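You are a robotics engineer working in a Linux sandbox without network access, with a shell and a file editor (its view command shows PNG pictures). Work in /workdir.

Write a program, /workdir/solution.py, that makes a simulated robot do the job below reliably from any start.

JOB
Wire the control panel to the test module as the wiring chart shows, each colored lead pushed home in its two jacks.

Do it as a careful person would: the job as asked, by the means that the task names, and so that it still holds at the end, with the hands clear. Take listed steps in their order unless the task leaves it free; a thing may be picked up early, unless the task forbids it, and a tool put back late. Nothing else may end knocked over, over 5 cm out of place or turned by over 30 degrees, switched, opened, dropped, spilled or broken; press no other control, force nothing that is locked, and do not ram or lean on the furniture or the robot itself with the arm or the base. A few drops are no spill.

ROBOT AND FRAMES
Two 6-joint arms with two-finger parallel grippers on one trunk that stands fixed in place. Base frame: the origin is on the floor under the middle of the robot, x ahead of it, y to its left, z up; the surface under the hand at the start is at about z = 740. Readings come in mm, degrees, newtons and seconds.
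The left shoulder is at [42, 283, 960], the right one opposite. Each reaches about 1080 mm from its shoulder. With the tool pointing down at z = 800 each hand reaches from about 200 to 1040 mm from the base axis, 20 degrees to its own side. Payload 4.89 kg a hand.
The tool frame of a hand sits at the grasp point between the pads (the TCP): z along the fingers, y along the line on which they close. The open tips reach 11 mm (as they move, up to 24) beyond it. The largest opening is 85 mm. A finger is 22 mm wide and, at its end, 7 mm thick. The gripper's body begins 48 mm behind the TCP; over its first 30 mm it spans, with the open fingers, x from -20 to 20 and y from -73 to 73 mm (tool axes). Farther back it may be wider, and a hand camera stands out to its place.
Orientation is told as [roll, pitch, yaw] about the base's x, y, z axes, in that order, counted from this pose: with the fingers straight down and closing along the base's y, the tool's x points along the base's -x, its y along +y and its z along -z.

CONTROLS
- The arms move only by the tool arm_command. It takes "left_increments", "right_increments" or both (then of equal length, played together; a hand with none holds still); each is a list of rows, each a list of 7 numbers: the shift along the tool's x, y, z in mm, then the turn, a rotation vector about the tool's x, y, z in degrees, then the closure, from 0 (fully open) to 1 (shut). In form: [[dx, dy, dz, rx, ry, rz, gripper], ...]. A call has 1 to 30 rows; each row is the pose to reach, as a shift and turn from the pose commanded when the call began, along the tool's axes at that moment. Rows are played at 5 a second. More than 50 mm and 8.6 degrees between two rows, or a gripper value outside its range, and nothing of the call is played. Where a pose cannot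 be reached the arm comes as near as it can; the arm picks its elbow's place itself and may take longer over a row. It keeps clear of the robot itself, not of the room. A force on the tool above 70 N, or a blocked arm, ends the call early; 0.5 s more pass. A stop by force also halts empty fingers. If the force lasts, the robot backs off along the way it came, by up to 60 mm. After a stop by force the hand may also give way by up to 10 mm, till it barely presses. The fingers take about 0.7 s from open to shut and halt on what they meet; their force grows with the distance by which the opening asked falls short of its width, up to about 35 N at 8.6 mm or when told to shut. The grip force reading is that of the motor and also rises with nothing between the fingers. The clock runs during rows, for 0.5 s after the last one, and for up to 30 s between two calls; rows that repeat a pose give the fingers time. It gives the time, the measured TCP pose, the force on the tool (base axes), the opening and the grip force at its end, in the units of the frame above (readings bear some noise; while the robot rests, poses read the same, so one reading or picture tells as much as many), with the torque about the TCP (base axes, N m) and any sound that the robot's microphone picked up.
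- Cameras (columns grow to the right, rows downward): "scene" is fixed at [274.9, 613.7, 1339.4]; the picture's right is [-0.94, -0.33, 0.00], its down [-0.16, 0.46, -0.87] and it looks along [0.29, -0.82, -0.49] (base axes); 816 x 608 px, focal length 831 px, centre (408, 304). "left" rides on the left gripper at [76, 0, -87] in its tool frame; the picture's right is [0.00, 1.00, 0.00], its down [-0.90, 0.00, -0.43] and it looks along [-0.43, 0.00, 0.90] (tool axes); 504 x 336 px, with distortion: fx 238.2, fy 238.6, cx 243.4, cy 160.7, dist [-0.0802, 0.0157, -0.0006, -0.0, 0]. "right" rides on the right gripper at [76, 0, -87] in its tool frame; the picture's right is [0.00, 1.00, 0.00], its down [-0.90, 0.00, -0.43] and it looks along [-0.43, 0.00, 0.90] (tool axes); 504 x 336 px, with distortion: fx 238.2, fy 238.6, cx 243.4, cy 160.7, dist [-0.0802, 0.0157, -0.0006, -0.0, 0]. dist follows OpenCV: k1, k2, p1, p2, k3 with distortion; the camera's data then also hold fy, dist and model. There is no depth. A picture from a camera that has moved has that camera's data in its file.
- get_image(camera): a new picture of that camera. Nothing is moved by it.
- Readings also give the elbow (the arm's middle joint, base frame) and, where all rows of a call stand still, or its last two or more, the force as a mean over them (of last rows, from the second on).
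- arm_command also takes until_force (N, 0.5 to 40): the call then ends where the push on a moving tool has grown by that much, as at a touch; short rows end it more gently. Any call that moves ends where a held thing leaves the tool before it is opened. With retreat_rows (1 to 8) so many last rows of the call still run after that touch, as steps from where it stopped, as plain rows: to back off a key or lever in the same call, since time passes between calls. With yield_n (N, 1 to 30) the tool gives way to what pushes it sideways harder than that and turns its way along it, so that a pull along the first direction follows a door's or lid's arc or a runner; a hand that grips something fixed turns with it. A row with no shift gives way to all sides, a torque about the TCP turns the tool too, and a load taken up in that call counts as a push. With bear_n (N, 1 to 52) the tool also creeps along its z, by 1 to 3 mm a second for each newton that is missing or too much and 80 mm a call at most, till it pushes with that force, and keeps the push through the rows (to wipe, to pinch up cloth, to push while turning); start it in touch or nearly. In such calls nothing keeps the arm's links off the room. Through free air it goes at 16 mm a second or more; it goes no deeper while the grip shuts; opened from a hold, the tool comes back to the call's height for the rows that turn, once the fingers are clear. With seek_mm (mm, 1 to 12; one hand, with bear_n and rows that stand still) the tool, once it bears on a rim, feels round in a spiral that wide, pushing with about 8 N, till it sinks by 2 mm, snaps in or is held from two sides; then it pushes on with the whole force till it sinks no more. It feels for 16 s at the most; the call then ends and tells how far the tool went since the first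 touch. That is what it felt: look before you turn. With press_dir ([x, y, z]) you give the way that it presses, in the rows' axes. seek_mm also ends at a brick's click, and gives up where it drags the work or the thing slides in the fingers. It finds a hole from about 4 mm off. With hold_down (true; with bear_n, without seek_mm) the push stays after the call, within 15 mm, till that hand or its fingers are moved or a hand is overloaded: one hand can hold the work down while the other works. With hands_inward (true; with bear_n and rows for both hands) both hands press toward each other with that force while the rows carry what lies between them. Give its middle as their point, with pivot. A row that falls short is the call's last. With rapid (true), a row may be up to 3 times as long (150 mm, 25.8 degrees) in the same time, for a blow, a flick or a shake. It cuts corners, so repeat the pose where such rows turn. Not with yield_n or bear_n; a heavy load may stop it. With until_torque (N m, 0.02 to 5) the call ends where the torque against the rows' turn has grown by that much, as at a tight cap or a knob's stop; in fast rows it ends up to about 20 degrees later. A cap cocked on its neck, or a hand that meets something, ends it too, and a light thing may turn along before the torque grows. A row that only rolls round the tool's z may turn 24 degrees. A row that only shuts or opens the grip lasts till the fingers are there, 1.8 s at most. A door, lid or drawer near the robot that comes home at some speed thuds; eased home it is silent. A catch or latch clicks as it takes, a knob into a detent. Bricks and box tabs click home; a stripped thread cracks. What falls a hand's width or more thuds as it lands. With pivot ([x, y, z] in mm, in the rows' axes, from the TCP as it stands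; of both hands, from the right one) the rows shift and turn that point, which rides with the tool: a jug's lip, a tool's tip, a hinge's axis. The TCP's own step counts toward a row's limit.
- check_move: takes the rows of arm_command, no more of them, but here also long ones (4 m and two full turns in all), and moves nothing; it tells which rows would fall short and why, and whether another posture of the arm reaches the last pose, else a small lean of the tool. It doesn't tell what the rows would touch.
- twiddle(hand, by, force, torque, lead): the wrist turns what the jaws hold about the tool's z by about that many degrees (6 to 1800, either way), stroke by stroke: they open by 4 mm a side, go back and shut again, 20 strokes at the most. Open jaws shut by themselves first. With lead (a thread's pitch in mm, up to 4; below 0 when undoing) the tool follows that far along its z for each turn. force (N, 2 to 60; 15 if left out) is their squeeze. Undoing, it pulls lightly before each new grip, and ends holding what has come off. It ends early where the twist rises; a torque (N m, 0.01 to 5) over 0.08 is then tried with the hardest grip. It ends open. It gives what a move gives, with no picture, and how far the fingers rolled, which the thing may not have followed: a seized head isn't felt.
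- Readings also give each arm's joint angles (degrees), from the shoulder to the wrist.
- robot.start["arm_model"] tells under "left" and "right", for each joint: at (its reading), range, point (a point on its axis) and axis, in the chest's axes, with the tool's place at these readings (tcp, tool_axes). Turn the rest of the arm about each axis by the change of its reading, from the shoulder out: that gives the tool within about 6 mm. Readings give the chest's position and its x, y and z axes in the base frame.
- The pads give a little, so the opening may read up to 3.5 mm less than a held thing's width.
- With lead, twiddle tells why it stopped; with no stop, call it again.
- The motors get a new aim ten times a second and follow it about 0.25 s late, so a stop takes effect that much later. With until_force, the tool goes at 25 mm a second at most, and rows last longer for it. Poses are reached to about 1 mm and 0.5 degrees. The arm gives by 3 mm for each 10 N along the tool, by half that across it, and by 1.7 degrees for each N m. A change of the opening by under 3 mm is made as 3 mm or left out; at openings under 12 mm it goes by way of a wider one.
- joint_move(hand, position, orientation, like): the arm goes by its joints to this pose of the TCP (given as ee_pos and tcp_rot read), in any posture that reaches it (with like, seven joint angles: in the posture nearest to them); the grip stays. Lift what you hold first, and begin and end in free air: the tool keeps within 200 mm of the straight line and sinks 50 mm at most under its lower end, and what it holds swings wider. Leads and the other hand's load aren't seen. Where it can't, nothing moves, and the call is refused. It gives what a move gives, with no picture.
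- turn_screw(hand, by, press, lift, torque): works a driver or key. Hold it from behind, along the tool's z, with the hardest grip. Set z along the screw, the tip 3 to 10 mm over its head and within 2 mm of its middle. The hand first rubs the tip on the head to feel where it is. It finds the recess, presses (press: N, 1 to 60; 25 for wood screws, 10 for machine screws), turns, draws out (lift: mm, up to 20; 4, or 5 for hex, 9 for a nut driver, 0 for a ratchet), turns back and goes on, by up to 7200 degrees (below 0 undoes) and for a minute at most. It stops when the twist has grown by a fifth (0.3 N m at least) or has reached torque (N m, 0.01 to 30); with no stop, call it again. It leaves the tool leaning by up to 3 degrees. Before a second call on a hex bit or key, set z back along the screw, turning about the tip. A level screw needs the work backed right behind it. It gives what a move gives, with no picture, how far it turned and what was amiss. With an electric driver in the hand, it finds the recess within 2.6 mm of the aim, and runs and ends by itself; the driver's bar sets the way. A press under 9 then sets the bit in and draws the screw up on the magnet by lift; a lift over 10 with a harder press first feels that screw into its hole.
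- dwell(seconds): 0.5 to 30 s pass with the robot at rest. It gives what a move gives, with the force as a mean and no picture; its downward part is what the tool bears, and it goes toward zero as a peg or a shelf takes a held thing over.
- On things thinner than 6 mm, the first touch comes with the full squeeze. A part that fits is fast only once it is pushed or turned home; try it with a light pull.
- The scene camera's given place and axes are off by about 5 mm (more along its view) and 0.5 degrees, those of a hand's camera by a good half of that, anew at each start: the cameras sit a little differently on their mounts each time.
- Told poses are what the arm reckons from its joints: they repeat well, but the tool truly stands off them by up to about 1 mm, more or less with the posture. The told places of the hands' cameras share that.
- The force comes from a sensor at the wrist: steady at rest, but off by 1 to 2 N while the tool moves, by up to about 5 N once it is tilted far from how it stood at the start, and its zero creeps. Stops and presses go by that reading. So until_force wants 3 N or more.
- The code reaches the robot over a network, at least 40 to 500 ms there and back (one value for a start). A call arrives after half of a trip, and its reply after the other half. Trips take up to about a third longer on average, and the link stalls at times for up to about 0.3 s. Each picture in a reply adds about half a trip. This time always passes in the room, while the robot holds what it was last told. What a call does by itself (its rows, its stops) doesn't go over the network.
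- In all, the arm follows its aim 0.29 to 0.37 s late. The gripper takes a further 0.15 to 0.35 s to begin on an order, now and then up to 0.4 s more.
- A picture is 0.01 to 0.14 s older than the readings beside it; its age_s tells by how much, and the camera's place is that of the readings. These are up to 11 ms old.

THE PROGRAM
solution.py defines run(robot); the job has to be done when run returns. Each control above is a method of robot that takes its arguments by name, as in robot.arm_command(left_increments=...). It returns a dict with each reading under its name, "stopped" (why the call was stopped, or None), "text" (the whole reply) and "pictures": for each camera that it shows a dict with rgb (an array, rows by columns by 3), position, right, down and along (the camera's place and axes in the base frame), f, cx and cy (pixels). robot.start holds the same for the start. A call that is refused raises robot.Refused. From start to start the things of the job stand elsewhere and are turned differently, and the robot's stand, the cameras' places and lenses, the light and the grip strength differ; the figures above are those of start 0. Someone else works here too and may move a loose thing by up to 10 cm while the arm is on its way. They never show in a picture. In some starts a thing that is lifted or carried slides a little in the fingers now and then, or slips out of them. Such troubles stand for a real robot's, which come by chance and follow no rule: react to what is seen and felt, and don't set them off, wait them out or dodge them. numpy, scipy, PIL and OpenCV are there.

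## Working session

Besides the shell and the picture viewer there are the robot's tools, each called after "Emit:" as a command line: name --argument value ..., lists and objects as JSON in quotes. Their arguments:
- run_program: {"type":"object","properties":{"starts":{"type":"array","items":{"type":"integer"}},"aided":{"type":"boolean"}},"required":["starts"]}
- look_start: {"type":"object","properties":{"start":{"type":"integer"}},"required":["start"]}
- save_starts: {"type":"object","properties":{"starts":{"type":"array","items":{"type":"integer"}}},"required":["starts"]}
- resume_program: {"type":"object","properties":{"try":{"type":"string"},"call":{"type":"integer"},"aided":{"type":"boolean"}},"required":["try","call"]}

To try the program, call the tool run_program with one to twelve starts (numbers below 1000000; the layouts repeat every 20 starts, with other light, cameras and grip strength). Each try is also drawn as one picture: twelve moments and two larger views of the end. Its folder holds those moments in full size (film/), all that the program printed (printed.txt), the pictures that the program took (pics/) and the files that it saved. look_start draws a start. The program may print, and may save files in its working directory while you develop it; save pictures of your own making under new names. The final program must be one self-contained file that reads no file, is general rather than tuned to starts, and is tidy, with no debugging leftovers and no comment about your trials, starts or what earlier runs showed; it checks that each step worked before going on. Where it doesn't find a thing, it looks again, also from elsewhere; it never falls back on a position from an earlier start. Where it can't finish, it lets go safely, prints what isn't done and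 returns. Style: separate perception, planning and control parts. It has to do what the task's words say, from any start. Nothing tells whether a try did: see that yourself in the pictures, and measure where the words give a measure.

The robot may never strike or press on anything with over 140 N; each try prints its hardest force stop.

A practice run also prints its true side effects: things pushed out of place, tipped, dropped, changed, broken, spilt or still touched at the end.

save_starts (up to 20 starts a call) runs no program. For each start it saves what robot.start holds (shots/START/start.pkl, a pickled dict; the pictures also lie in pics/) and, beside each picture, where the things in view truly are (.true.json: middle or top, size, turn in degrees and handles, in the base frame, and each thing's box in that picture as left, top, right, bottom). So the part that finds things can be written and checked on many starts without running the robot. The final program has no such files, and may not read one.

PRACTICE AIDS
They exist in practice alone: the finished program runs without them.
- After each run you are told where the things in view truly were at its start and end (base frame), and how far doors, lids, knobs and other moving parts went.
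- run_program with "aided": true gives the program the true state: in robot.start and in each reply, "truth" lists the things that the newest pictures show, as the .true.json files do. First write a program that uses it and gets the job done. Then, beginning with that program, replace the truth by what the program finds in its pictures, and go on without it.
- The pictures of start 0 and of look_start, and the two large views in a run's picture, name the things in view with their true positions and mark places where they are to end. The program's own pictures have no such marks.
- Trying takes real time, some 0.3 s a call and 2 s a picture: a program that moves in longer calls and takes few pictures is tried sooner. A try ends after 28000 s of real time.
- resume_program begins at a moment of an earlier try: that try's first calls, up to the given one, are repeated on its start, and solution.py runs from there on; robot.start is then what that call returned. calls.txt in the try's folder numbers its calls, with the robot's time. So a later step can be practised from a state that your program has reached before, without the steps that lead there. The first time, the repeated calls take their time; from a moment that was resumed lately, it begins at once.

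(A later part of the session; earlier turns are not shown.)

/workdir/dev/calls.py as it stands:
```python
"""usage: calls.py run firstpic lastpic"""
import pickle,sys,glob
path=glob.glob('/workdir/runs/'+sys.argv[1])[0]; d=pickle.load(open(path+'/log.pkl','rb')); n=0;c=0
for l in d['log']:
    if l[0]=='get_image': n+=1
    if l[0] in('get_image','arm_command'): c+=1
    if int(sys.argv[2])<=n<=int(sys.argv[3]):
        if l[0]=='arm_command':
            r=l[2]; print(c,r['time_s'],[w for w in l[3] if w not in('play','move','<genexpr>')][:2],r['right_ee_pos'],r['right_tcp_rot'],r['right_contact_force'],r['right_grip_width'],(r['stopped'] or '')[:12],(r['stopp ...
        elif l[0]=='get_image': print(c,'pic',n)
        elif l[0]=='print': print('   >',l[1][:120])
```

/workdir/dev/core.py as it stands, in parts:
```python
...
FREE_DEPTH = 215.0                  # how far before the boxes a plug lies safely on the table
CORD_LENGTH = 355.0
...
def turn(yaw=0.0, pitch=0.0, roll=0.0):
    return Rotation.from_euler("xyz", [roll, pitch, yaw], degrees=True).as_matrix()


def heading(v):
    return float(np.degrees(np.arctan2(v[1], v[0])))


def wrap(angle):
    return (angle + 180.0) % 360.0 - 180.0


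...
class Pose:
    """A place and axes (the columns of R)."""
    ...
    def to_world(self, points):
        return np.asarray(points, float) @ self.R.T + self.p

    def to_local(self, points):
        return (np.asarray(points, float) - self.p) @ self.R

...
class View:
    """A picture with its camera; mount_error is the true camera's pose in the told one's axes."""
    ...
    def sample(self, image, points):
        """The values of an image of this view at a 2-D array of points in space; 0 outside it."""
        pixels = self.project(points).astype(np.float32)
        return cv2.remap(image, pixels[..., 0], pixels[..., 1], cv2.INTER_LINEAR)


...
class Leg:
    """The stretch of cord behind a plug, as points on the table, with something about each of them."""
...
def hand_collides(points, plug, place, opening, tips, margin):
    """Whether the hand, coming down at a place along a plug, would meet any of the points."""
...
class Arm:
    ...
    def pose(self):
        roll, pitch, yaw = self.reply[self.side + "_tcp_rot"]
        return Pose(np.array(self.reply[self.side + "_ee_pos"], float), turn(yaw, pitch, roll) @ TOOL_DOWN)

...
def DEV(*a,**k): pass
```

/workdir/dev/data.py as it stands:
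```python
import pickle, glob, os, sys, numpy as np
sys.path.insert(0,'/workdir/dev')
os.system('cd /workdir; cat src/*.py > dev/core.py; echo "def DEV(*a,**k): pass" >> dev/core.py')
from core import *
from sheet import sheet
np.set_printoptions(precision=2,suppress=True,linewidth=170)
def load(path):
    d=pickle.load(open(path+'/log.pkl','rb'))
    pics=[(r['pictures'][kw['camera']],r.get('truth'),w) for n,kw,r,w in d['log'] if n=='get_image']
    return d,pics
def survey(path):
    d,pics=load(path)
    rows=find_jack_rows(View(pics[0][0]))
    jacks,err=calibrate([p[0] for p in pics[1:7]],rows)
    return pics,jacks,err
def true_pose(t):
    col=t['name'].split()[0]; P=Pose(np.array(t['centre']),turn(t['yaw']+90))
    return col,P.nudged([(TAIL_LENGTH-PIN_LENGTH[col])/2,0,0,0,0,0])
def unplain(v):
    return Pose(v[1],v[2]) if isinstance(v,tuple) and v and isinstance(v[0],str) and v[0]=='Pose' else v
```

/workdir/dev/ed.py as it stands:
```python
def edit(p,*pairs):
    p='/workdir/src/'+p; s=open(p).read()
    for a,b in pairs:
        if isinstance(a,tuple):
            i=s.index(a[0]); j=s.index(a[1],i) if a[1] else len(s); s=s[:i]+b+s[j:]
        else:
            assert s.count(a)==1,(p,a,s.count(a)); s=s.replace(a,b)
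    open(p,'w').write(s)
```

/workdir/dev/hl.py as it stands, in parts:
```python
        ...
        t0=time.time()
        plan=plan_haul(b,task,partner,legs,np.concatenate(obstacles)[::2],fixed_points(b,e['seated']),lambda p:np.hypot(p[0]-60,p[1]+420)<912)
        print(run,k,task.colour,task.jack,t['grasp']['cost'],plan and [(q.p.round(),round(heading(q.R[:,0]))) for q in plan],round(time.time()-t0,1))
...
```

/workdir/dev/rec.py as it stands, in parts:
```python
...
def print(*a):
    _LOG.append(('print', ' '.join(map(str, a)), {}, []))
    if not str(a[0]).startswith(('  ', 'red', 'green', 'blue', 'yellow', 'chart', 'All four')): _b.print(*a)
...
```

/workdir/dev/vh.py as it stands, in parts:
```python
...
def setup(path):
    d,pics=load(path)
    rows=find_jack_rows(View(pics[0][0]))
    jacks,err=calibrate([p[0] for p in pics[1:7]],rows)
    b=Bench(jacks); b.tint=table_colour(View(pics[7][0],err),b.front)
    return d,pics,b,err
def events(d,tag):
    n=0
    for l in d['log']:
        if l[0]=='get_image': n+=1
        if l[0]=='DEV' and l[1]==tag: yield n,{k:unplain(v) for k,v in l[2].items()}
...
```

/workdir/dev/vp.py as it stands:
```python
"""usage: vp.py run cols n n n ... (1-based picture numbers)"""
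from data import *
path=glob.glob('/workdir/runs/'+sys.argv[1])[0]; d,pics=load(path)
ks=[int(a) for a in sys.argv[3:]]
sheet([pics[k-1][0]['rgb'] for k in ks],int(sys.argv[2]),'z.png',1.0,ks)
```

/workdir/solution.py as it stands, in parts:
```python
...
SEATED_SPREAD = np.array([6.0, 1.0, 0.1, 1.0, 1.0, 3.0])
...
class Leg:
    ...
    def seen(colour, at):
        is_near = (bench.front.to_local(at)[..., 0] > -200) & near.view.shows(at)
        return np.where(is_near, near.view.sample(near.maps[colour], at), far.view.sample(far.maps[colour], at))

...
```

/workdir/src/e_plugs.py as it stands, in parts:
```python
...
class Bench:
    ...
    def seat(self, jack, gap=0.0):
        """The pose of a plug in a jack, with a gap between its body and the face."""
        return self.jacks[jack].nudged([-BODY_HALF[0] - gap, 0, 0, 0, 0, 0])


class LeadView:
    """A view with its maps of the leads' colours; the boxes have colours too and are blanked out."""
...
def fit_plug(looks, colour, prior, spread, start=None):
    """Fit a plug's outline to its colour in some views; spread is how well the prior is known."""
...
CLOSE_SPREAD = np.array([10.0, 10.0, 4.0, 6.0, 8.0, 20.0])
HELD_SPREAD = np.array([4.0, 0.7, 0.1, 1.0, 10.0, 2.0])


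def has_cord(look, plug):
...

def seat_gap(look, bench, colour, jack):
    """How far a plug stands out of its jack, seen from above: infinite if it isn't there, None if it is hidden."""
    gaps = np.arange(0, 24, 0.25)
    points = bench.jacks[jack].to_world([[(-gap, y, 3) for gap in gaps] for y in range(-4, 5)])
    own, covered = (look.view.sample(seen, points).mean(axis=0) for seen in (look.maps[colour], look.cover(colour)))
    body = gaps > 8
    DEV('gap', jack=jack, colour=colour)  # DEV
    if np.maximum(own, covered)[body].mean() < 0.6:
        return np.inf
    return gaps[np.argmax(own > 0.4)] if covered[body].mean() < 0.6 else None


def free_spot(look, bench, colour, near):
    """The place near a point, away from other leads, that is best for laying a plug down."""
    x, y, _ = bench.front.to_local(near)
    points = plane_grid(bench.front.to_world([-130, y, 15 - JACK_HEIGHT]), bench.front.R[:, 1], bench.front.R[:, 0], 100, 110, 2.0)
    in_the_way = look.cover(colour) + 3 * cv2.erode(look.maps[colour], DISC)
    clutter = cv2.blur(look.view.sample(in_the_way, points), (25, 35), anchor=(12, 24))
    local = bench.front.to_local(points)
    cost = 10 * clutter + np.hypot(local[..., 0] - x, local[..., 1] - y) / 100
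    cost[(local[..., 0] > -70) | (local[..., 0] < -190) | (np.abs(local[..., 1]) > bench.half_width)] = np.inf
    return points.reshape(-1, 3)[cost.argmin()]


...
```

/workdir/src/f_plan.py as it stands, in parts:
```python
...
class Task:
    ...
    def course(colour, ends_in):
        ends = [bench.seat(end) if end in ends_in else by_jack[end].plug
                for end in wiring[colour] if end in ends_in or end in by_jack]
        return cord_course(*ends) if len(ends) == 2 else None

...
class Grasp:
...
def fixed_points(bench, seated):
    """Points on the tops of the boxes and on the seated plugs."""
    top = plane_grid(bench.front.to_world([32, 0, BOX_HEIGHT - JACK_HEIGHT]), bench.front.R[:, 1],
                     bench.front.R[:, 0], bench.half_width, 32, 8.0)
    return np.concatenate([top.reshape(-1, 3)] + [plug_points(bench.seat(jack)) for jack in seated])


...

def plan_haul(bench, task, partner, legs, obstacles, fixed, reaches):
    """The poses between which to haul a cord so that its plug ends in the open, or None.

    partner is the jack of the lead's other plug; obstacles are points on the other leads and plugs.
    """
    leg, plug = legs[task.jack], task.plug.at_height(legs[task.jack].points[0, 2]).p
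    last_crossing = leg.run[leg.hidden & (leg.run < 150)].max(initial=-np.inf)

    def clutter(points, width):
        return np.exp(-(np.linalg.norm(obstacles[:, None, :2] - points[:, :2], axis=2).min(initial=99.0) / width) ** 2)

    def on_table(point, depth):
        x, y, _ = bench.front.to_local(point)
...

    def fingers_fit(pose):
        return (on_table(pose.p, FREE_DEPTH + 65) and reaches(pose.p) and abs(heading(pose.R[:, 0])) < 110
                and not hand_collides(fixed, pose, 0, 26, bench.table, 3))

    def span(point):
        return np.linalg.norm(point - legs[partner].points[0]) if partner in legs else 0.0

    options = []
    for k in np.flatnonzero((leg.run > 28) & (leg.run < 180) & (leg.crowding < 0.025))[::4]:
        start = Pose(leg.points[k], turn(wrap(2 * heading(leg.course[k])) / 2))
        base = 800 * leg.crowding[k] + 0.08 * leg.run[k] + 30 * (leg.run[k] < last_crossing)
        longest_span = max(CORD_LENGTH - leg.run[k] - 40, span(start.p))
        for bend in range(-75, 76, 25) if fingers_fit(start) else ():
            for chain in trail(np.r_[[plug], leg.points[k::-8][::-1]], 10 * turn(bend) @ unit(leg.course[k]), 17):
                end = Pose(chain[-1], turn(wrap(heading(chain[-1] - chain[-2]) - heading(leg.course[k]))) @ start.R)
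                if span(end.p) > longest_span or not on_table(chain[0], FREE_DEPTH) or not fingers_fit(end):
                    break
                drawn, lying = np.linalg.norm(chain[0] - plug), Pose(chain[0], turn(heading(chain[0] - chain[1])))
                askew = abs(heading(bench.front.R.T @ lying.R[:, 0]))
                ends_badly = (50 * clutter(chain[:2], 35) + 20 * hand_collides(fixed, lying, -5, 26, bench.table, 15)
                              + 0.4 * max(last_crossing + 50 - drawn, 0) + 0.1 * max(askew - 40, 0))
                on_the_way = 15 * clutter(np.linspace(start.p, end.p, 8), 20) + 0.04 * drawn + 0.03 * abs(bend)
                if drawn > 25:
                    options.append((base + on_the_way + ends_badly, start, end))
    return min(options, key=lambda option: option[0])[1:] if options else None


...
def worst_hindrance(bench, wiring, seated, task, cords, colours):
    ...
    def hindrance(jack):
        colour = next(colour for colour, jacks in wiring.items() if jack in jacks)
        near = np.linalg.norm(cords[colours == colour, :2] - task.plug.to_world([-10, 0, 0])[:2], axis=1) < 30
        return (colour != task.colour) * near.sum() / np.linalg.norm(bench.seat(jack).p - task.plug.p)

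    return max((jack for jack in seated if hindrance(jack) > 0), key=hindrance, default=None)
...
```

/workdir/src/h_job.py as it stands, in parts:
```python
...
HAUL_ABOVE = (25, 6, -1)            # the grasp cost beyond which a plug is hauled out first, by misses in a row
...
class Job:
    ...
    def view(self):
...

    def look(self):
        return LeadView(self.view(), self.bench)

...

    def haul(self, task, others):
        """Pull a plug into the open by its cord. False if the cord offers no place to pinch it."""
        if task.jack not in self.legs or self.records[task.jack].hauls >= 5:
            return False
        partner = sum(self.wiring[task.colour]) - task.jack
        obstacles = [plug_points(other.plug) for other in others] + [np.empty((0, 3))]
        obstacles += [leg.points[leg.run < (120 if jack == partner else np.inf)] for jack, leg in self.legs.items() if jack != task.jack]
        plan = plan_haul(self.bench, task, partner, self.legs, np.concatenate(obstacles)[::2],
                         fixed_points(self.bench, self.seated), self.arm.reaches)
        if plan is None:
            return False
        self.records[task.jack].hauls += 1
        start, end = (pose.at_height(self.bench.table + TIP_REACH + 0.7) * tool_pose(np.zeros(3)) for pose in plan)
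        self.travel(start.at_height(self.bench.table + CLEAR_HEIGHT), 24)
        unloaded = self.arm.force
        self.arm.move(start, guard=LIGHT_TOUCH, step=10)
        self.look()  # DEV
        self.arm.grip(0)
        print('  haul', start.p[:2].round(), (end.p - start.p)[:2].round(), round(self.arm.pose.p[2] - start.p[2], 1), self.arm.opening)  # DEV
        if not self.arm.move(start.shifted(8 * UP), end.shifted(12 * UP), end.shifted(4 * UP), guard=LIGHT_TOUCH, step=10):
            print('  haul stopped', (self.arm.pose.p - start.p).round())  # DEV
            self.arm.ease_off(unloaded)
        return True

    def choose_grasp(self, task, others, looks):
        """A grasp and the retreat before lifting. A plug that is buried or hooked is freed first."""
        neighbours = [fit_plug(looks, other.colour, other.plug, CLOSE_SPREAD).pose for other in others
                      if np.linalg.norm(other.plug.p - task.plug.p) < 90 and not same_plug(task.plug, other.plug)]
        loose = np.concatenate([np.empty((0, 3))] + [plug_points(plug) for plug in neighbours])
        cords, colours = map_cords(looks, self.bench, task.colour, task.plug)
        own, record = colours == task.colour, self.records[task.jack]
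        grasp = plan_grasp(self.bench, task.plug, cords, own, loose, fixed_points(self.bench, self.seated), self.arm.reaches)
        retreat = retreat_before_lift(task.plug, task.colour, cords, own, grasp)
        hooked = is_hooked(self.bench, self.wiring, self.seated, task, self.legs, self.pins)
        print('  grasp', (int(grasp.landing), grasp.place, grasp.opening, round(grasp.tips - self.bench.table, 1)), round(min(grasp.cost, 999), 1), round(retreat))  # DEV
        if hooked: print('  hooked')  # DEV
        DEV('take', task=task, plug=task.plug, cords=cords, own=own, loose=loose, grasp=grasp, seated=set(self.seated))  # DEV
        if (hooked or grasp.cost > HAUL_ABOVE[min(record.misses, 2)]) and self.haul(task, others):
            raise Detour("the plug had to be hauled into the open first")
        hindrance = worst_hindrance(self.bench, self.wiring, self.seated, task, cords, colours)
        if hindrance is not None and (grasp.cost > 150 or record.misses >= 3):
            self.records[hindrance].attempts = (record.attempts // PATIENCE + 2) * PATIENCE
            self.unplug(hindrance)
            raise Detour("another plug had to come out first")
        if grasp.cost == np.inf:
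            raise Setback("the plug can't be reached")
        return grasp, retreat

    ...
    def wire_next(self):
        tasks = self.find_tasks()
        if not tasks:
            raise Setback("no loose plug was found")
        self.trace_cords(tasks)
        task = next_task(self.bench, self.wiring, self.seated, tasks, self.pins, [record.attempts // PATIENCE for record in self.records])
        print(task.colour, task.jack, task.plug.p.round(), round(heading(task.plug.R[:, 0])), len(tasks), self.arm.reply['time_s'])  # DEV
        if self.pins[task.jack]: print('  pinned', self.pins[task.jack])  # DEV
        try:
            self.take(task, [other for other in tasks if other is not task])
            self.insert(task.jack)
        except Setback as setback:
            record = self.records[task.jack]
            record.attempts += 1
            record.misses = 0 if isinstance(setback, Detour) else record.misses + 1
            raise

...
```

```bash
cd /workdir/dev && python - <<'E'
from ed import edit
edit('e_plugs.py',(("def seat_gap(","def free_spot"),'''def seat_gap(look, bench, colour, jack):
    """How far a plug stands out of its jack, seen from above: infinite if it isn't there, None if it is hidden."""
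    fit = fit_plug([look], colour, bench.seat(jack), SEATED_SPREAD)
    DEV('gap', jack=jack, colour=colour, fit=fit)  # DEV
    gap = -bench.seat(jack).to_local(fit.pose.p)[0]
    if fit.hidden > 0.6 and abs(gap) < 3:
        return None
    if fit.filled < 0.6 or gap < -3:
        return np.inf
    if fit.misfit > 0.15:           # more of that colour lies below, so only the front edge tells
        gaps = np.arange(0, 16, 0.25)
        points = bench.jacks[jack].to_world([[(-x, y, 3) for x in gaps] for y in range(-4, 5)])
        bare = np.cumprod(look.view.sample(look.maps[colour], points).mean(axis=0) < 0.4)
        return min(gap, 0.25 * bare.sum())
    return gap


'''),("HELD_SPREAD = np.array([4.0, 0.7, 0.1, 1.0, 10.0, 2.0])\n","HELD_SPREAD = np.array([4.0, 0.7, 0.1, 1.0, 10.0, 2.0])\nSEATED_SPREAD = np.array([6.0, 1.0, 0.1, 1.0, 1.0, 3.0])\n"))
edit('f_plan.py',("def plan_haul(bench, task, partner, legs, obstacles, fixed, reaches):","def plan_haul(bench, task, partner, legs, obstacles, fixed, reaches, most_crowding):"),
("""    for k in np.flatnonzero((leg.run > 28) & (leg.run < 180) & (leg.crowding < 0.025))[::4]:
        start = Pose(leg.points[k], turn(wrap(2 * heading(leg.course[k])) / 2))
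        base = 800 * leg.crowding[k] + 0.08 * leg.run[k] + 30 * (leg.run[k] < last_crossing)
        longest_span = max(CORD_LENGTH - leg.run[k] - 40, span(start.p))
        for bend in range(-75, 76, 25) if fingers_fit(start) else ():
""","""    for k in np.flatnonzero((leg.run > 28) & (leg.run < 180) & (leg.crowding < most_crowding))[::4]:
        pinches = [(slant, Pose(leg.points[k], turn(wrap(2 * (heading(leg.course[k]) + slant)) / 2))) for slant in (0, 30, -30)]
        slant, start = next((pinch for pinch in pinches if fingers_fit(pinch[1])), pinches[0])
        base = 800 * leg.crowding[k] + 0.08 * leg.run[k] + 30 * (leg.run[k] < last_crossing) + 0.3 * abs(slant)
        longest_span = max(CORD_LENGTH - leg.run[k] - 40, span(start.p))
        for bend in range(-75, 76, 25) if fingers_fit(start) else ():
"""),
("""                if span(end.p) > longest_span or not on_table(chain[0], FREE_DEPTH) or not fingers_fit(end):
                    break
""","""                if span(end.p) > longest_span or not fingers_fit(end):
                    break
"""),("if drawn > 25:","if drawn > 25 and on_table(lying.p, FREE_DEPTH):"),
("""        return (colour != task.colour) * near.sum() / np.linalg.norm(bench.seat(jack).p - task.plug.p)
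""","""        distance = np.linalg.norm(bench.seat(jack).p - task.plug.p)
        return ((colour != task.colour) * near.sum() + (distance < 110)) / distance
"""))
edit('h_job.py',("""        if task.jack not in self.legs or self.records[task.jack].hauls >= 5:
""","""        record = self.records[task.jack]
        if task.jack not in self.legs or record.hauls >= 7:
"""),("fixed_points(self.bench, self.seated), self.arm.reaches)\n        if plan is None","fixed_points(self.bench, self.seated), self.arm.reaches, 0.025 * max(record.misses, 1))\n        if plan is None"),
("        self.records[task.jack].hauls += 1\n","        record.hauls += 1\n"))
E
sed -i 's/lambda p:np.hypot(p\[0\]-60,p\[1\]+420)<912)/lambda p:np.hypot(p[0]-60,p[1]+420)<912,0.025)/' hl.py; python hl.py 020_start56:7 020_start52:6
python - <<'E'
from vh import *
for run in ('015','019','020'):
  R=[]
  for path in sorted(glob.glob('/workdir/runs/'+run+'*')):
    d=pickle.load(open(path+'/log.pkl','rb'))
    R+=[e['fit']['misfit'] for n,e in events(d,'gap')]
  print(run,np.percentile(R,[5,50,90,98]))
d,pics,b,err=setup('/workdir/runs/020_start89')
print([round(seat_gap(LeadView(View(pics[n-1][0],err),b),b,'green',1),1) for n in (33,45,46,47,48,49)])
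E
```

```text
020_start56 7 blue 6 inf None 0.0
020_start52 6 blue 3 inf [(array([ 550., -213.,  744.]), -7), (array([ 448., -149.,  744.]), -32)] 0.6
015 [0.08 0.1  0.11 0.11]
019 [0.08 0.09 0.1  0.12]
020 [0.08 0.09 0.12 0.18]
[np.float64(1.7), np.float64(1.0), np.float64(1.0), np.float64(1.8), np.float64(1.2), np.float64(1.2)]
```

```bash
cd /workdir/dev && python - <<'E'
from vh import *
d,pics,b,err=setup('/workdir/runs/020_start56')
n,e=list(events(d,'legs'))[7]; l=Leg(**e['legs'][6]); F=fixed_points(b,e['seated'])
for k in range(0,len(l.run),6):
    print(round(l.run[k]),l.points[k,:2].round(),round(l.crowding[k],3),round(wrap(2*heading(l.course[k]))/2),[int(hand_collides(F,Pose(l.points[k],turn(wrap(2*(heading(l.course[k])+s))/2)),0,26,b.table,3)) for s in (0,30,-30)],round(np.linalg.norm(l.points[k]-e['legs'][3]['points'][0])))
E
```

```text
0 [ 605. -256.] 0.004 -63 [1, 1, 1] 305
9 [ 601. -249.] 0.0 -64 [1, 1, 1] 298
19 [ 597. -240.] 0.002 -64 [1, 1, 1] 289
29 [ 593. -231.] 0.017 -62 [1, 1, 1] 281
39 [ 588. -222.] 0.03 -60 [1, 1, 1] 273
50 [ 582. -213.] 0.043 -59 [1, 1, 1] 265
60 [ 577. -204.] 0.043 -58 [1, 1, 1] 257
71 [ 571. -195.] 0.044 -58 [1, 0, 1] 250
81 [ 565. -186.] 0.047 -56 [0, 0, 1] 243
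92 [ 559. -177.] 0.051 -55 [0, 0, 0] 236
103 [ 553. -168.] 0.051 -53 [0, 0, 0] 230
115 [ 546. -159.] 0.05 -51 [0, 0, 0] 225
127 [ 538. -150.] 0.049 -51 [0, 0, 0] 220
139 [ 530. -141.] 0.05 -56 [0, 0, 0] 215
149 [ 525. -132.] 0.051 -64 [0, 0, 0] 210
158 [ 522. -123.] 0.054 -71 [0, 0, 0] 204
168 [ 519. -114.] 0.063 -76 [0, 0, 0] 198
177 [ 517. -105.] 0.068 -80 [0, 0, 0] 192
186 [516. -96.] 0.064 -82 [0, 0, 0] 186
195 [515. -87.] 0.048 -84 [0, 0, 0] 180
```

```bash
cd /workdir/dev && python - <<'E'
from ed import edit
edit('h_job.py',("    def haul(self, task, others):","    def haul(self, task, others, most_crowding):"),
("self.arm.reaches, 0.025 * max(record.misses, 1))","self.arm.reaches, most_crowding)"),
("""        if (hooked or grasp.cost > HAUL_ABOVE[min(record.misses, 2)]) and self.haul(task, others):
""","""        stuck = grasp.cost > 150 or record.misses >= 3
        if (hooked or grasp.cost > HAUL_ABOVE[min(record.misses, 2)]) and self.haul(task, others, 0.07 if stuck else 0.025):
"""),("        if hindrance is not None and (grasp.cost > 150 or record.misses >= 3):","        if stuck and hindrance is not None:"))
edit('f_plan.py',("""    partner is the jack of the lead's other plug; obstacles are points on the other leads and plugs.
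""","""    partner is the jack of the lead's other plug; obstacles are points on the other leads and plugs;
    most_crowding limits what else may lie where the cord is pinched.
"""))
E
sed -i 's/<912,0.025)/<912,0.07)/' hl.py; python hl.py 020_start56:7; cd ..; cat src/*.py dev/rec.py > solution.py
```

```text
020_start56 7 blue 6 inf [(array([ 575., -201.,  744.]), -28), (array([ 441., -114.,  744.]), -3)] 0.3
```

Emit:
run_program --starts '[76,109,57,54,40,46]' --aided true

```text
start 76: the program ran to its end; ended at 620 s after 267 calls; force stops 0; side effects: none; picture: runs/021_start76/film.png
truly, at the start (base frame, mm): green lead middle [429.0, 238.0, 742.0]; green plug middle [544.0, 212.0, 746.0], turned -117.0 degrees; green plug middle [518.0, 161.0, 746.0], turned -117.0 degrees; red lead middle [449.0, 61.0, 743.0]; red plug middle [564.0, 62.0, 746.0], turned -104.0 degrees; red plug middle [550.0, 6.0, 746.0], turned -104.0 degrees; yellow lead middle [423.0, -125.0, 743.0]; yellow plug middle [515.0, -55.0, 746.0], turned -67.0 degrees; yellow plug middle [537.0, -109.0, 746.0], turned -67.0 degrees; blue lead middle [503.0, -286.0, 751.0]; blue plug middle [599.0, -223.0, 746.0], turned -71.0 degrees; blue plug middle [618.0, -278.0, 746.0], turned -71.0 degrees; stone abutment middle [650.0, 385.0, 770.0], turned -90.0 degrees; track signal middle [585.0, 420.0, 781.0], turned 180.0 degrees; short stone pier middle [740.0, 375.0, 774.0], turned -90.0 degrees; new decoder middle [560.0, -355.0, 755.0], turned -90.0 degrees
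truly, at the end (base frame, mm): green lead middle [530.0, 43.0, 760.0]; green plug middle [634.0, 137.0, 780.0], turned -90.0 degrees; green plug middle [633.0, -51.0, 780.0], turned -90.0 degrees; red lead middle [554.0, 42.0, 760.0]; red plug middle [631.0, 185.0, 780.0], turned -90.0 degrees; red plug middle [631.0, -99.0, 780.0], turned -90.0 degrees; yellow lead middle [555.0, -53.0, 757.0]; yellow plug middle [631.0, 89.0, 780.0], turned -90.0 degrees; yellow plug middle [630.0, -195.0, 779.0], turned -90.0 degrees; blue lead middle [530.0, -53.0, 762.0]; blue plug middle [633.0, 41.0, 780.0], turned -90.0 degrees; blue plug middle [633.0, -147.0, 780.0], turned -90.0 degrees; wiring chart middle [869.0, -5.0, 885.0], turned -90.0 degrees; track signal middle [585.0, 420.0, 781.0], turned 180.0 degrees; bridge track middle [585.0, 555.0, 745.0], turned -90.0 degrees; girder span middle [647.0, 480.0, 750.0], turned -90.0 degrees
seated 8 failures 2 619.0
cpu 64.5

start 109: the program ran to its end; ended at 598 s after 267 calls; force stops 0; side effects: none; picture: runs/021_start109/film.png
truly, at the start (base frame, mm): green lead middle [533.0, 256.0, 743.0]; green plug middle [650.0, 259.0, 746.0], turned -103.0 degrees; green plug middle [637.0, 202.0, 746.0], turned -103.0 degrees; red lead middle [500.0, 86.0, 743.0]; red plug middle [591.0, 153.0, 746.0], turned -67.0 degrees; red plug middle [616.0, 100.0, 746.0], turned -73.0 degrees; yellow lead middle [520.0, 48.0, 744.0]; yellow plug middle [626.0, 6.0, 746.0], turned -129.0 degrees; yellow plug middle [593.0, -44.0, 746.0], turned -124.0 degrees; blue lead middle [418.0, -177.0, 742.0]; blue plug middle [487.0, -83.0, 746.0], turned -51.0 degrees; blue plug middle [524.0, -127.0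, 746.0], turned -51.0 degrees; track signal middle [635.0, 470.0, 781.0], turned 180.0 degrees; stone abutment middle [700.0, 435.0, 770.0], turned -90.0 degrees; new decoder middle [610.0, -305.0, 755.0], turned -90.0 degrees; antistatic pad middle [610.0, -305.0, 746.0], turned -90.0 degrees
truly, at the end (base frame, mm): green lead middle [581.0, 86.0, 760.0]; green plug middle [684.0, 187.0, 780.0], turned -90.0 degrees; green plug middle [683.0, -1.0, 780.0], turned -90.0 degrees; red lead middle [602.0, 92.0, 765.0]; red plug middle [681.0, 235.0, 781.0], turned -90.0 degrees; red plug middle [681.0, -49.0, 781.0], turned -90.0 degrees; yellow lead middle [603.0, -1.0, 759.0]; yellow plug middle [681.0, 139.0, 780.0], turned -90.0 degrees; yellow plug middle [681.0, -145.0, 780.0], turned -90.0 degrees; blue lead middle [580.0, -2.0, 761.0]; blue plug middle [684.0, 91.0, 780.0], turned -90.0 degrees; blue plug middle [683.0, -97.0, 780.0], turned -90.0 degrees; wiring chart middle [920.0, 61.0, 885.0], turned -92.0 degrees; track signal middle [635.0, 470.0, 781.0], turned 180.0 degrees; short stone pier middle [790.0, 425.0, 774.0], turned -90.0 degrees; bridge track middle [635.0, 605.0, 745.0], turned -90.0 degrees
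seated 8 failures 1 597.5
cpu 64.2

start 57: the program ran to its end; ended at 463 s after 233 calls; force stops 0; side effects: none; picture: runs/021_start57/film.png
truly, at the start (base frame, mm): green lead middle [448.0, 155.0, 743.0]; green plug middle [563.0, 177.0, 746.0], turned -93.0 degrees; green plug middle [559.0, 119.0, 746.0], turned -93.0 degrees; red lead middle [445.0, 65.0, 743.0]; red plug middle [559.0, 84.0, 746.0], turned -95.0 degrees; red plug middle [553.0, 26.0, 746.0], turned -95.0 degrees; yellow lead middle [467.0, -154.0, 743.0]; yellow plug middle [543.0, -68.0, 746.0], turned -56.0 degrees; yellow plug middle [576.0, -116.0, 746.0], turned -56.0 degrees; blue lead middle [418.0, -218.0, 744.0]; blue plug middle [533.0, -194.0, 747.0], turned -92.0 degrees; blue plug middle [531.0, -252.0, 746.0], turned -92.0 degrees; new decoder middle [560.0, -355.0, 755.0], turned -90.0 degrees; stone abutment middle [650.0, 385.0, 770.0], turned -90.0 degrees; track signal middle [585.0, 420.0, 781.0], turned 180.0 degrees; antistatic pad middle [560.0, -355.0, 746.0], turned -90.0 degrees
truly, at the end (base frame, mm): green lead middle [530.0, 42.0, 760.0]; green plug middle [634.0, 137.0, 780.0], turned -90.0 degrees; green plug middle [633.0, -51.0, 780.0], turned -90.0 degrees; red lead middle [555.0, 41.0, 759.0]; red plug middle [631.0, 185.0, 780.0], turned -90.0 degrees; red plug middle [631.0, -99.0, 780.0], turned -90.0 degrees; yellow lead middle [552.0, -53.0, 760.0]; yellow plug middle [631.0, 89.0, 780.0], turned -90.0 degrees; yellow plug middle [631.0, -195.0, 780.0], turned -90.0 degrees; blue lead middle [530.0, -52.0, 761.0]; blue plug middle [634.0, 41.0, 780.0], turned -90.0 degrees; blue plug middle [633.0, -147.0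, 780.0], turned -90.0 degrees; wiring chart middle [877.0, -6.0, 885.0], turned -89.0 degrees; track signal middle [585.0, 420.0, 781.0], turned 180.0 degrees; bridge track middle [585.0, 555.0, 745.0], turned -90.0 degrees; girder span middle [647.0, 480.0, 750.0], turned -90.0 degrees
seated 8 failures 0 462.7
cpu 53.9

start 54: the program ran to its end; ended at 486 s after 234 calls; force stops 0; side effects: none; picture: runs/021_start54/film.png
truly, at the start (base frame, mm): green lead middle [432.0, 205.0, 743.0]; green plug middle [546.0, 233.0, 746.0], turned -90.0 degrees; green plug middle [546.0, 175.0, 746.0], turned -90.0 degrees; red lead middle [461.0, 94.0, 743.0]; red plug middle [571.0, 128.0, 746.0], turned -87.0 degrees; red plug middle [574.0, 71.0, 746.0], turned -87.0 degrees; yellow lead middle [434.0, -35.0, 744.0]; yellow plug middle [534.0, 25.0, 746.0], turned -73.0 degrees; yellow plug middle [548.0, -30.0, 746.0], turned -78.0 degrees; blue lead middle [385.0, -107.0, 744.0]; blue plug middle [502.0, -97.0, 746.0], turned -96.0 degrees; blue plug middle [494.0, -151.0, 746.0], turned -99.0 degrees; new decoder middle [560.0, -305.0, 755.0], turned -90.0 degrees; antistatic pad middle [560.0, -305.0, 746.0], turned -90.0 degrees; stone abutment middle [650.0, 435.0, 770.0], turned -90.0 degrees; locomotive shell middle [580.0, -470.0, 819.0], turned -90.0 degrees
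truly, at the end (base frame, mm): green lead middle [530.0, 92.0, 761.0]; green plug middle [634.0, 187.0, 780.0], turned -90.0 degrees; green plug middle [634.0, -1.0, 780.0], turned -90.0 degrees; red lead middle [554.0, 93.0, 759.0]; red plug middle [631.0, 235.0, 780.0], turned -90.0 degrees; red plug middle [631.0, -49.0, 780.0], turned -90.0 degrees; yellow lead middle [552.0, -6.0, 761.0]; yellow plug middle [631.0, 138.0, 780.0], turned -89.0 degrees; yellow plug middle [631.0, -145.0, 780.0], turned -90.0 degrees; blue lead middle [530.0, -3.0, 760.0]; blue plug middle [634.0, 91.0, 780.0], turned -90.0 degrees; blue plug middle [633.0, -97.0, 780.0], turned -90.0 degrees; wiring chart middle [865.0, 25.0, 885.0], turned -93.0 degrees; track signal middle [585.0, 470.0, 781.0], turned 180.0 degrees; bridge track middle [585.0, 605.0, 745.0], turned -90.0 degrees; stone abutment middle [650.0, 435.0, 770.0], turned -90.0 degrees
seated 8 failures 0 486.0
cpu 54.6

start 40: the program ran to its end; ended at 639 s after 265 calls; force stops 0; side effects: none; picture: runs/021_start40/film.png
truly, at the start (base frame, mm): green lead middle [475.0, 45.0, 743.0]; green plug middle [589.0, 73.0, 746.0], turned -91.0 degrees; green plug middle [588.0, 15.0, 746.0], turned -91.0 degrees; red lead middle [422.0, -39.0, 744.0]; red plug middle [535.0, -14.0, 746.0], turned -93.0 degrees; red plug middle [532.0, -73.0, 747.0], turned -92.0 degrees; yellow lead middle [471.0, -102.0, 743.0]; yellow plug middle [581.0, -136.0, 746.0], turned -122.0 degrees; yellow plug middle [550.0, -186.0, 746.0], turned -122.0 degrees; blue lead middle [467.0, -275.0, 743.0]; blue plug middle [585.0, -275.0, 746.0], turned -104.0 degrees; blue plug middle [570.0, -331.0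, 746.0], turned -104.0 degrees; stone abutment middle [650.0, 285.0, 770.0], turned -90.0 degrees; new decoder middle [560.0, -455.0, 755.0], turned -90.0 degrees; track signal middle [585.0, 320.0, 781.0], turned 180.0 degrees; antistatic pad middle [560.0, -455.0, 746.0], turned -90.0 degrees
truly, at the end (base frame, mm): green lead middle [530.0, -58.0, 760.0]; green plug middle [633.0, 37.0, 780.0], turned -90.0 degrees; green plug middle [633.0, -151.0, 780.0], turned -90.0 degrees; red lead middle [553.0, -57.0, 761.0]; red plug middle [631.0, 85.0, 780.0], turned -90.0 degrees; red plug middle [631.0, -199.0, 780.0], turned -90.0 degrees; yellow lead middle [553.0, -154.0, 760.0]; yellow plug middle [631.0, -11.0, 780.0], turned -90.0 degrees; yellow plug middle [631.0, -295.0, 780.0], turned -90.0 degrees; blue lead middle [530.0, -152.0, 761.0]; blue plug middle [633.0, -59.0, 780.0], turned -90.0 degrees; blue plug middle [633.0, -247.0, 780.0], turned -90.0 degrees; wiring chart middle [867.0, -89.0, 885.0], turned -87.0 degrees; bridge track middle [585.0, 455.0, 745.0], turned -90.0 degrees; girder span middle [647.0, 500.0, 750.0], turned -90.0 degrees; track signal middle [585.0, 320.0, 781.0], turned 180.0 degrees
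seated 8 failures 2 638.1
cpu 63.6

start 46: the program ran to its end; ended at 457 s after 236 calls; force stops 0; side effects: none; picture: runs/021_start46/film.png
truly, at the start (base frame, mm): green lead middle [483.0, 188.0, 743.0]; green plug middle [581.0, 254.0, 746.0], turned -70.0 degrees; green plug middle [600.0, 199.0, 746.0], turned -70.0 degrees; red lead middle [538.0, 79.0, 744.0]; red plug middle [642.0, 119.0, 746.0], turned -83.0 degrees; red plug middle [649.0, 61.0, 746.0], turned -83.0 degrees; yellow lead middle [456.0, 87.0, 743.0]; yellow plug middle [568.0, 111.0, 746.0], turned -92.0 degrees; yellow plug middle [566.0, 53.0, 746.0], turned -92.0 degrees; blue lead middle [418.0, -117.0, 742.0]; blue plug middle [534.0, -102.0, 746.0], turned -97.0 degrees; blue plug middle [527.0, -159.0, 746.0], turned -97.0 degrees; new decoder middle [610.0, -305.0, 755.0], turned -90.0 degrees; scrap tray middle [505.0, -305.0, 751.0], turned -90.0 degrees; antistatic pad middle [610.0, -305.0, 746.0], turned -90.0 degrees; locomotive shell middle [630.0, -470.0, 819.0], turned -90.0 degrees
truly, at the end (base frame, mm): green lead middle [580.0, 92.0, 760.0]; green plug middle [684.0, 187.0, 780.0], turned -90.0 degrees; green plug middle [683.0, -1.0, 780.0], turned -90.0 degrees; red lead middle [604.0, 92.0, 758.0]; red plug middle [681.0, 235.0, 780.0], turned -90.0 degrees; red plug middle [681.0, -49.0, 780.0], turned -90.0 degrees; yellow lead middle [603.0, -3.0, 760.0]; yellow plug middle [681.0, 139.0, 780.0], turned -90.0 degrees; yellow plug middle [681.0, -145.0, 780.0], turned -90.0 degrees; blue lead middle [580.0, -2.0, 761.0]; blue plug middle [683.0, 91.0, 780.0], turned -90.0 degrees; blue plug middle [683.0, -97.0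, 780.0], turned -90.0 degrees; wiring chart middle [928.0, -5.0, 885.0], turned -89.0 degrees; track signal middle [635.0, 470.0, 781.0], turned 180.0 degrees; bridge track middle [635.0, 605.0, 745.0], turned -90.0 degrees; new decoder middle [610.0, -305.0, 755.0], turned -90.0 degrees
seated 8 failures 0 456.5
cpu 50.0
```

```bash
cd /workdir && cp solution.py dev/solution_021.py; python dev/show.py 021 | cut -c1-220; python - <<'E'
import pickle,glob
for run in ('019_start*','021_start76'):
  for p in sorted(glob.glob('/workdir/runs/'+run))[:3]:
    d=pickle.load(open(p+'/log.pkl','rb')); seen=[]
    for l in d['log']:
        if l[0]=='get_image':
            for t in l[2].get('truth',[]):
                if t['name']=='yellow plug' and t['centre'][2]>775 and t['centre'][1]<-100 and t['centre'] not in seen: seen.append(t['centre'])
    print(p[-8:],seen)
E
```

```text
== 021_start109 y7 y2 g1 r0 r5 g4 g4 b3 b6
   11 y7 (592,-44,-34°) !pinned {5} G14:-5,-5,26,1.5,0,4
   38 r0 (590,150,44°) G41:-21,-5,26,1.5,8.8,34 H43:x-2.1 p-20.2 f0.94 w13.2
   61 g4 (656,199,20°) !pinned {0} G64:-65,-5,26,1.5,999,60 !haul [560. 165.] [-104.   37.] -0.3 2.8 !plug had to be hauled into open first
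   76 b3 (484,-85,38°) G79:-5,-5,26,1.5,0,4 H81:x-1.6 p-11.7 f0.91 w12.9
== 021_start40 r0 y7 r5 y2 g4 g4 g1 b3 b3 b6
   35 y2 (583,-141,19°) !pinned {5} G38:-5,-5,26,1.5,0,4
   43 g4 (600,12,2°) !pinned {0} G46:-65,-5,26,1.5,999,60 !haul [503.  14.] [-137.   28.] 0.2 2.4 !plug had to be hauled into open first
   66 b3 (583,-275,-14°) !pinned {7} G69:-49,-9,19,1.5,27.8,60 !haul [ 521. -258.] [-87.  22.] 0.0 2.9 !plug had to be hauled into open first
== 021_start46 r5 r0 y2 y7 g4 g1 b3 b6
   36 y7 (566,52,-2°) G39:-17,-5,26,1.5,9.3,33 H41:x6.7 p-17.5 f0.94 w12.9 P10.8>-2.4,0.7,-0 snap
   45 g4 (597,197,21°) G48:-29,-5,26,1.5,13.6,48 H50:x-1.5 p-21.2 f0.94 w12.9
== 021_start54 r0 y7 y2 r5 b6 b3 g4 g1
   27 y2 (535,24,24°) !pinned {3} G30:-5,-5,26,1.5,0,4
   52 b3 (544,-45,-2°) G55:3,-5,19,1.5,8.8,7 H57:x1.7 p-17.5 f0.88 w13.2 H58:x2.9 p-12.2 f0.91 w12.9 P14.6>-4,0.8,0.3 snap
   61 g4 (542,175,1°) G64:-21,-5,26,1.5,11.2,38 H66:x-1.2 p-10.1 f0.94 w12.9
== 021_start57 r0 y7 r5 y2 g4 g1 b3 b6
   19 y7 (575,-116,32°) !pinned {3} G22:-5,-5,26,1.5,0,4
   43 g4 (557,120,-3°) G46:-37,-9,19,1.5,18.9,54 H48:x-2.3 p-15.7 f0.93 w13.2
   69 b6 (529,-235,-72°) G72:-5,-5,26,1.5,0,4 H74:x-2.5 p-11.1 f0.92 w13.2
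== 021_start76 r5 r0 y7 y2 g4 g1 b3 b6 b6 b6
   67 b6 (612,-272,-65°) G70:-65,-5,26,1.5,999,4 !haul [ 574. -201.] [-127.   79.] 3.4 0.0 !plug had to be hauled into open first
   75 b6 (612,-272,-64°) G78:-65,-5,26,1.5,999,4 !haul [ 533. -145.] [-92. 119.] -0.2 2.9 !plug had to be hauled into open first
   82 b6 (532,-146,-59°) G85:-5,-5,26,1.5,0,4 H87:x-0.8 p-11.6 f0.92 w13.1
_start21 [[565.0, -195.0, 800.0], [631.0, -196.0, 780.0], [631.0, -195.0, 780.0]]
_start23 [[565.0, -196.0, 799.0], [631.0, -195.0, 780.0]]
_start24 [[615.0, -146.0, 801.0], [681.0, -145.0, 780.0], [681.0, -144.0, 780.0]]
_start76 [[565.0, -195.0, 799.0], [631.0, -195.0, 780.0], [630.0, -195.0, 777.0], [630.0, -195.0, 779.0]]
```

```bash
cd /workdir/dev && python calls.py 021_start76 70 73 | cut -c1-150 | head -16; python vp.py 021_start76 3 71 72 88 2>&1 | tail -1;  python - <<'E'
from vh import *
d,pics,b,err=setup('/workdir/runs/021_start76')
print([(n,round(-b.seat(7).to_local(e['fit']['pose'][1])[0],1)) for n,e in events(d,'gap') if e['jack']==7], len(pics))
print([(n+1,t['centre']) for n,p in enumerate(pics) for t in p[1] if t['name']=='yellow plug' and t['centre'][1]<-100 and n>64][:14])
E
```

```text
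211 pic 70
   >   grasp (-65, -5, 26.0, np.float64(1.5)) 999 4
212 490.4 ['command', 'go'] [574.8, -200.4, 853.5] [-0.1, 0.2, -27.3] [0.0, -0.2, 0.3] 23.9   
213 495.1 ['command', 'haul'] [574.1, -201.2, 768.6] [-0.1, 0.2, -26.9] [-0.4, 0.1, 1.7] 24.5 stopped in r ): the force on the tool changed by as much
214 pic 71
215 497.6 ['command', 'grip'] [574.2, -201.1, 768.7] [-0.1, 0.2, -26.9] [-0.1, 0.1, 0.2] 0.0   
   >   haul [ 574. -201.] [-127.   79.] 3.4 0.0
216 505.3 ['command', 'haul'] [447.3, -121.0, 768.8] [0.1, -0.2, -2.0] [-0.1, -0.3, 0.1] 0.0   
   >   Setback: the plug had to be hauled into the open first
217 507.2 ['command', 'grip'] [447.3, -121.0, 768.8] [0.1, -0.2, -2.0] [-0.2, -0.3, 0.1] 20.0   
218 511.7 ['command', 'rise'] [447.5, -121.7, 853.0] [0.1, -0.2, -2.0] [-0.3, -0.1, -0.1] 20.0   
219 514.5 ['command', 'go'] [703.4, -4.3, 914.1] [-0.1, 7.9, 0.0] [-0.3, 0.2, 0.0] 85.1   
220 pic 72
221 517.4 ['command', 'go'] [703.5, -84.5, 916.1] [0.1, 8.4, 0.1] [0.2, 0.3, -0.1] 85.1   
222 pic 73
223 520.7 ['command', 'go'] [504.6, -3.2, 995.3] [-0.2, -8.1, 0.0] [-0.5, -0.2, 0.0] 85.1   
[(33, np.float64(2.1)), (41, np.float64(2.1)), (49, np.float64(2.0)), (57, np.float64(2.2)), (65, np.float64(1.9)), (72, np.float64(2.5)), (73, np.float64(2.2)), (80, np.float64(2.3)), (88, np.float64(2.4))] 88
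[(66, [631.0, -195.0, 780.0]), (67, [631.0, -195.0, 780.0]), (68, [631.0, -195.0, 780.0]), (69, [631.0, -195.0, 780.0]), (70, [631.0, -195.0, 780.0]), (71, [630.0, -195.0, 777.0]), (72, [630.0, -195.0, 779.0]), (73, [630.0, -195.0, 779.0]), (74, [630.0, -195.0, 779.0]), (75, [630.0, -195.0, 779.0]), (76, [630.0, -195.0, 779.0]), (77, [630.0, -195.0, 779.0]), (78, [630.0, -195.0, 779.0]), (79, [630.0, -195.0, 779.0])]
```

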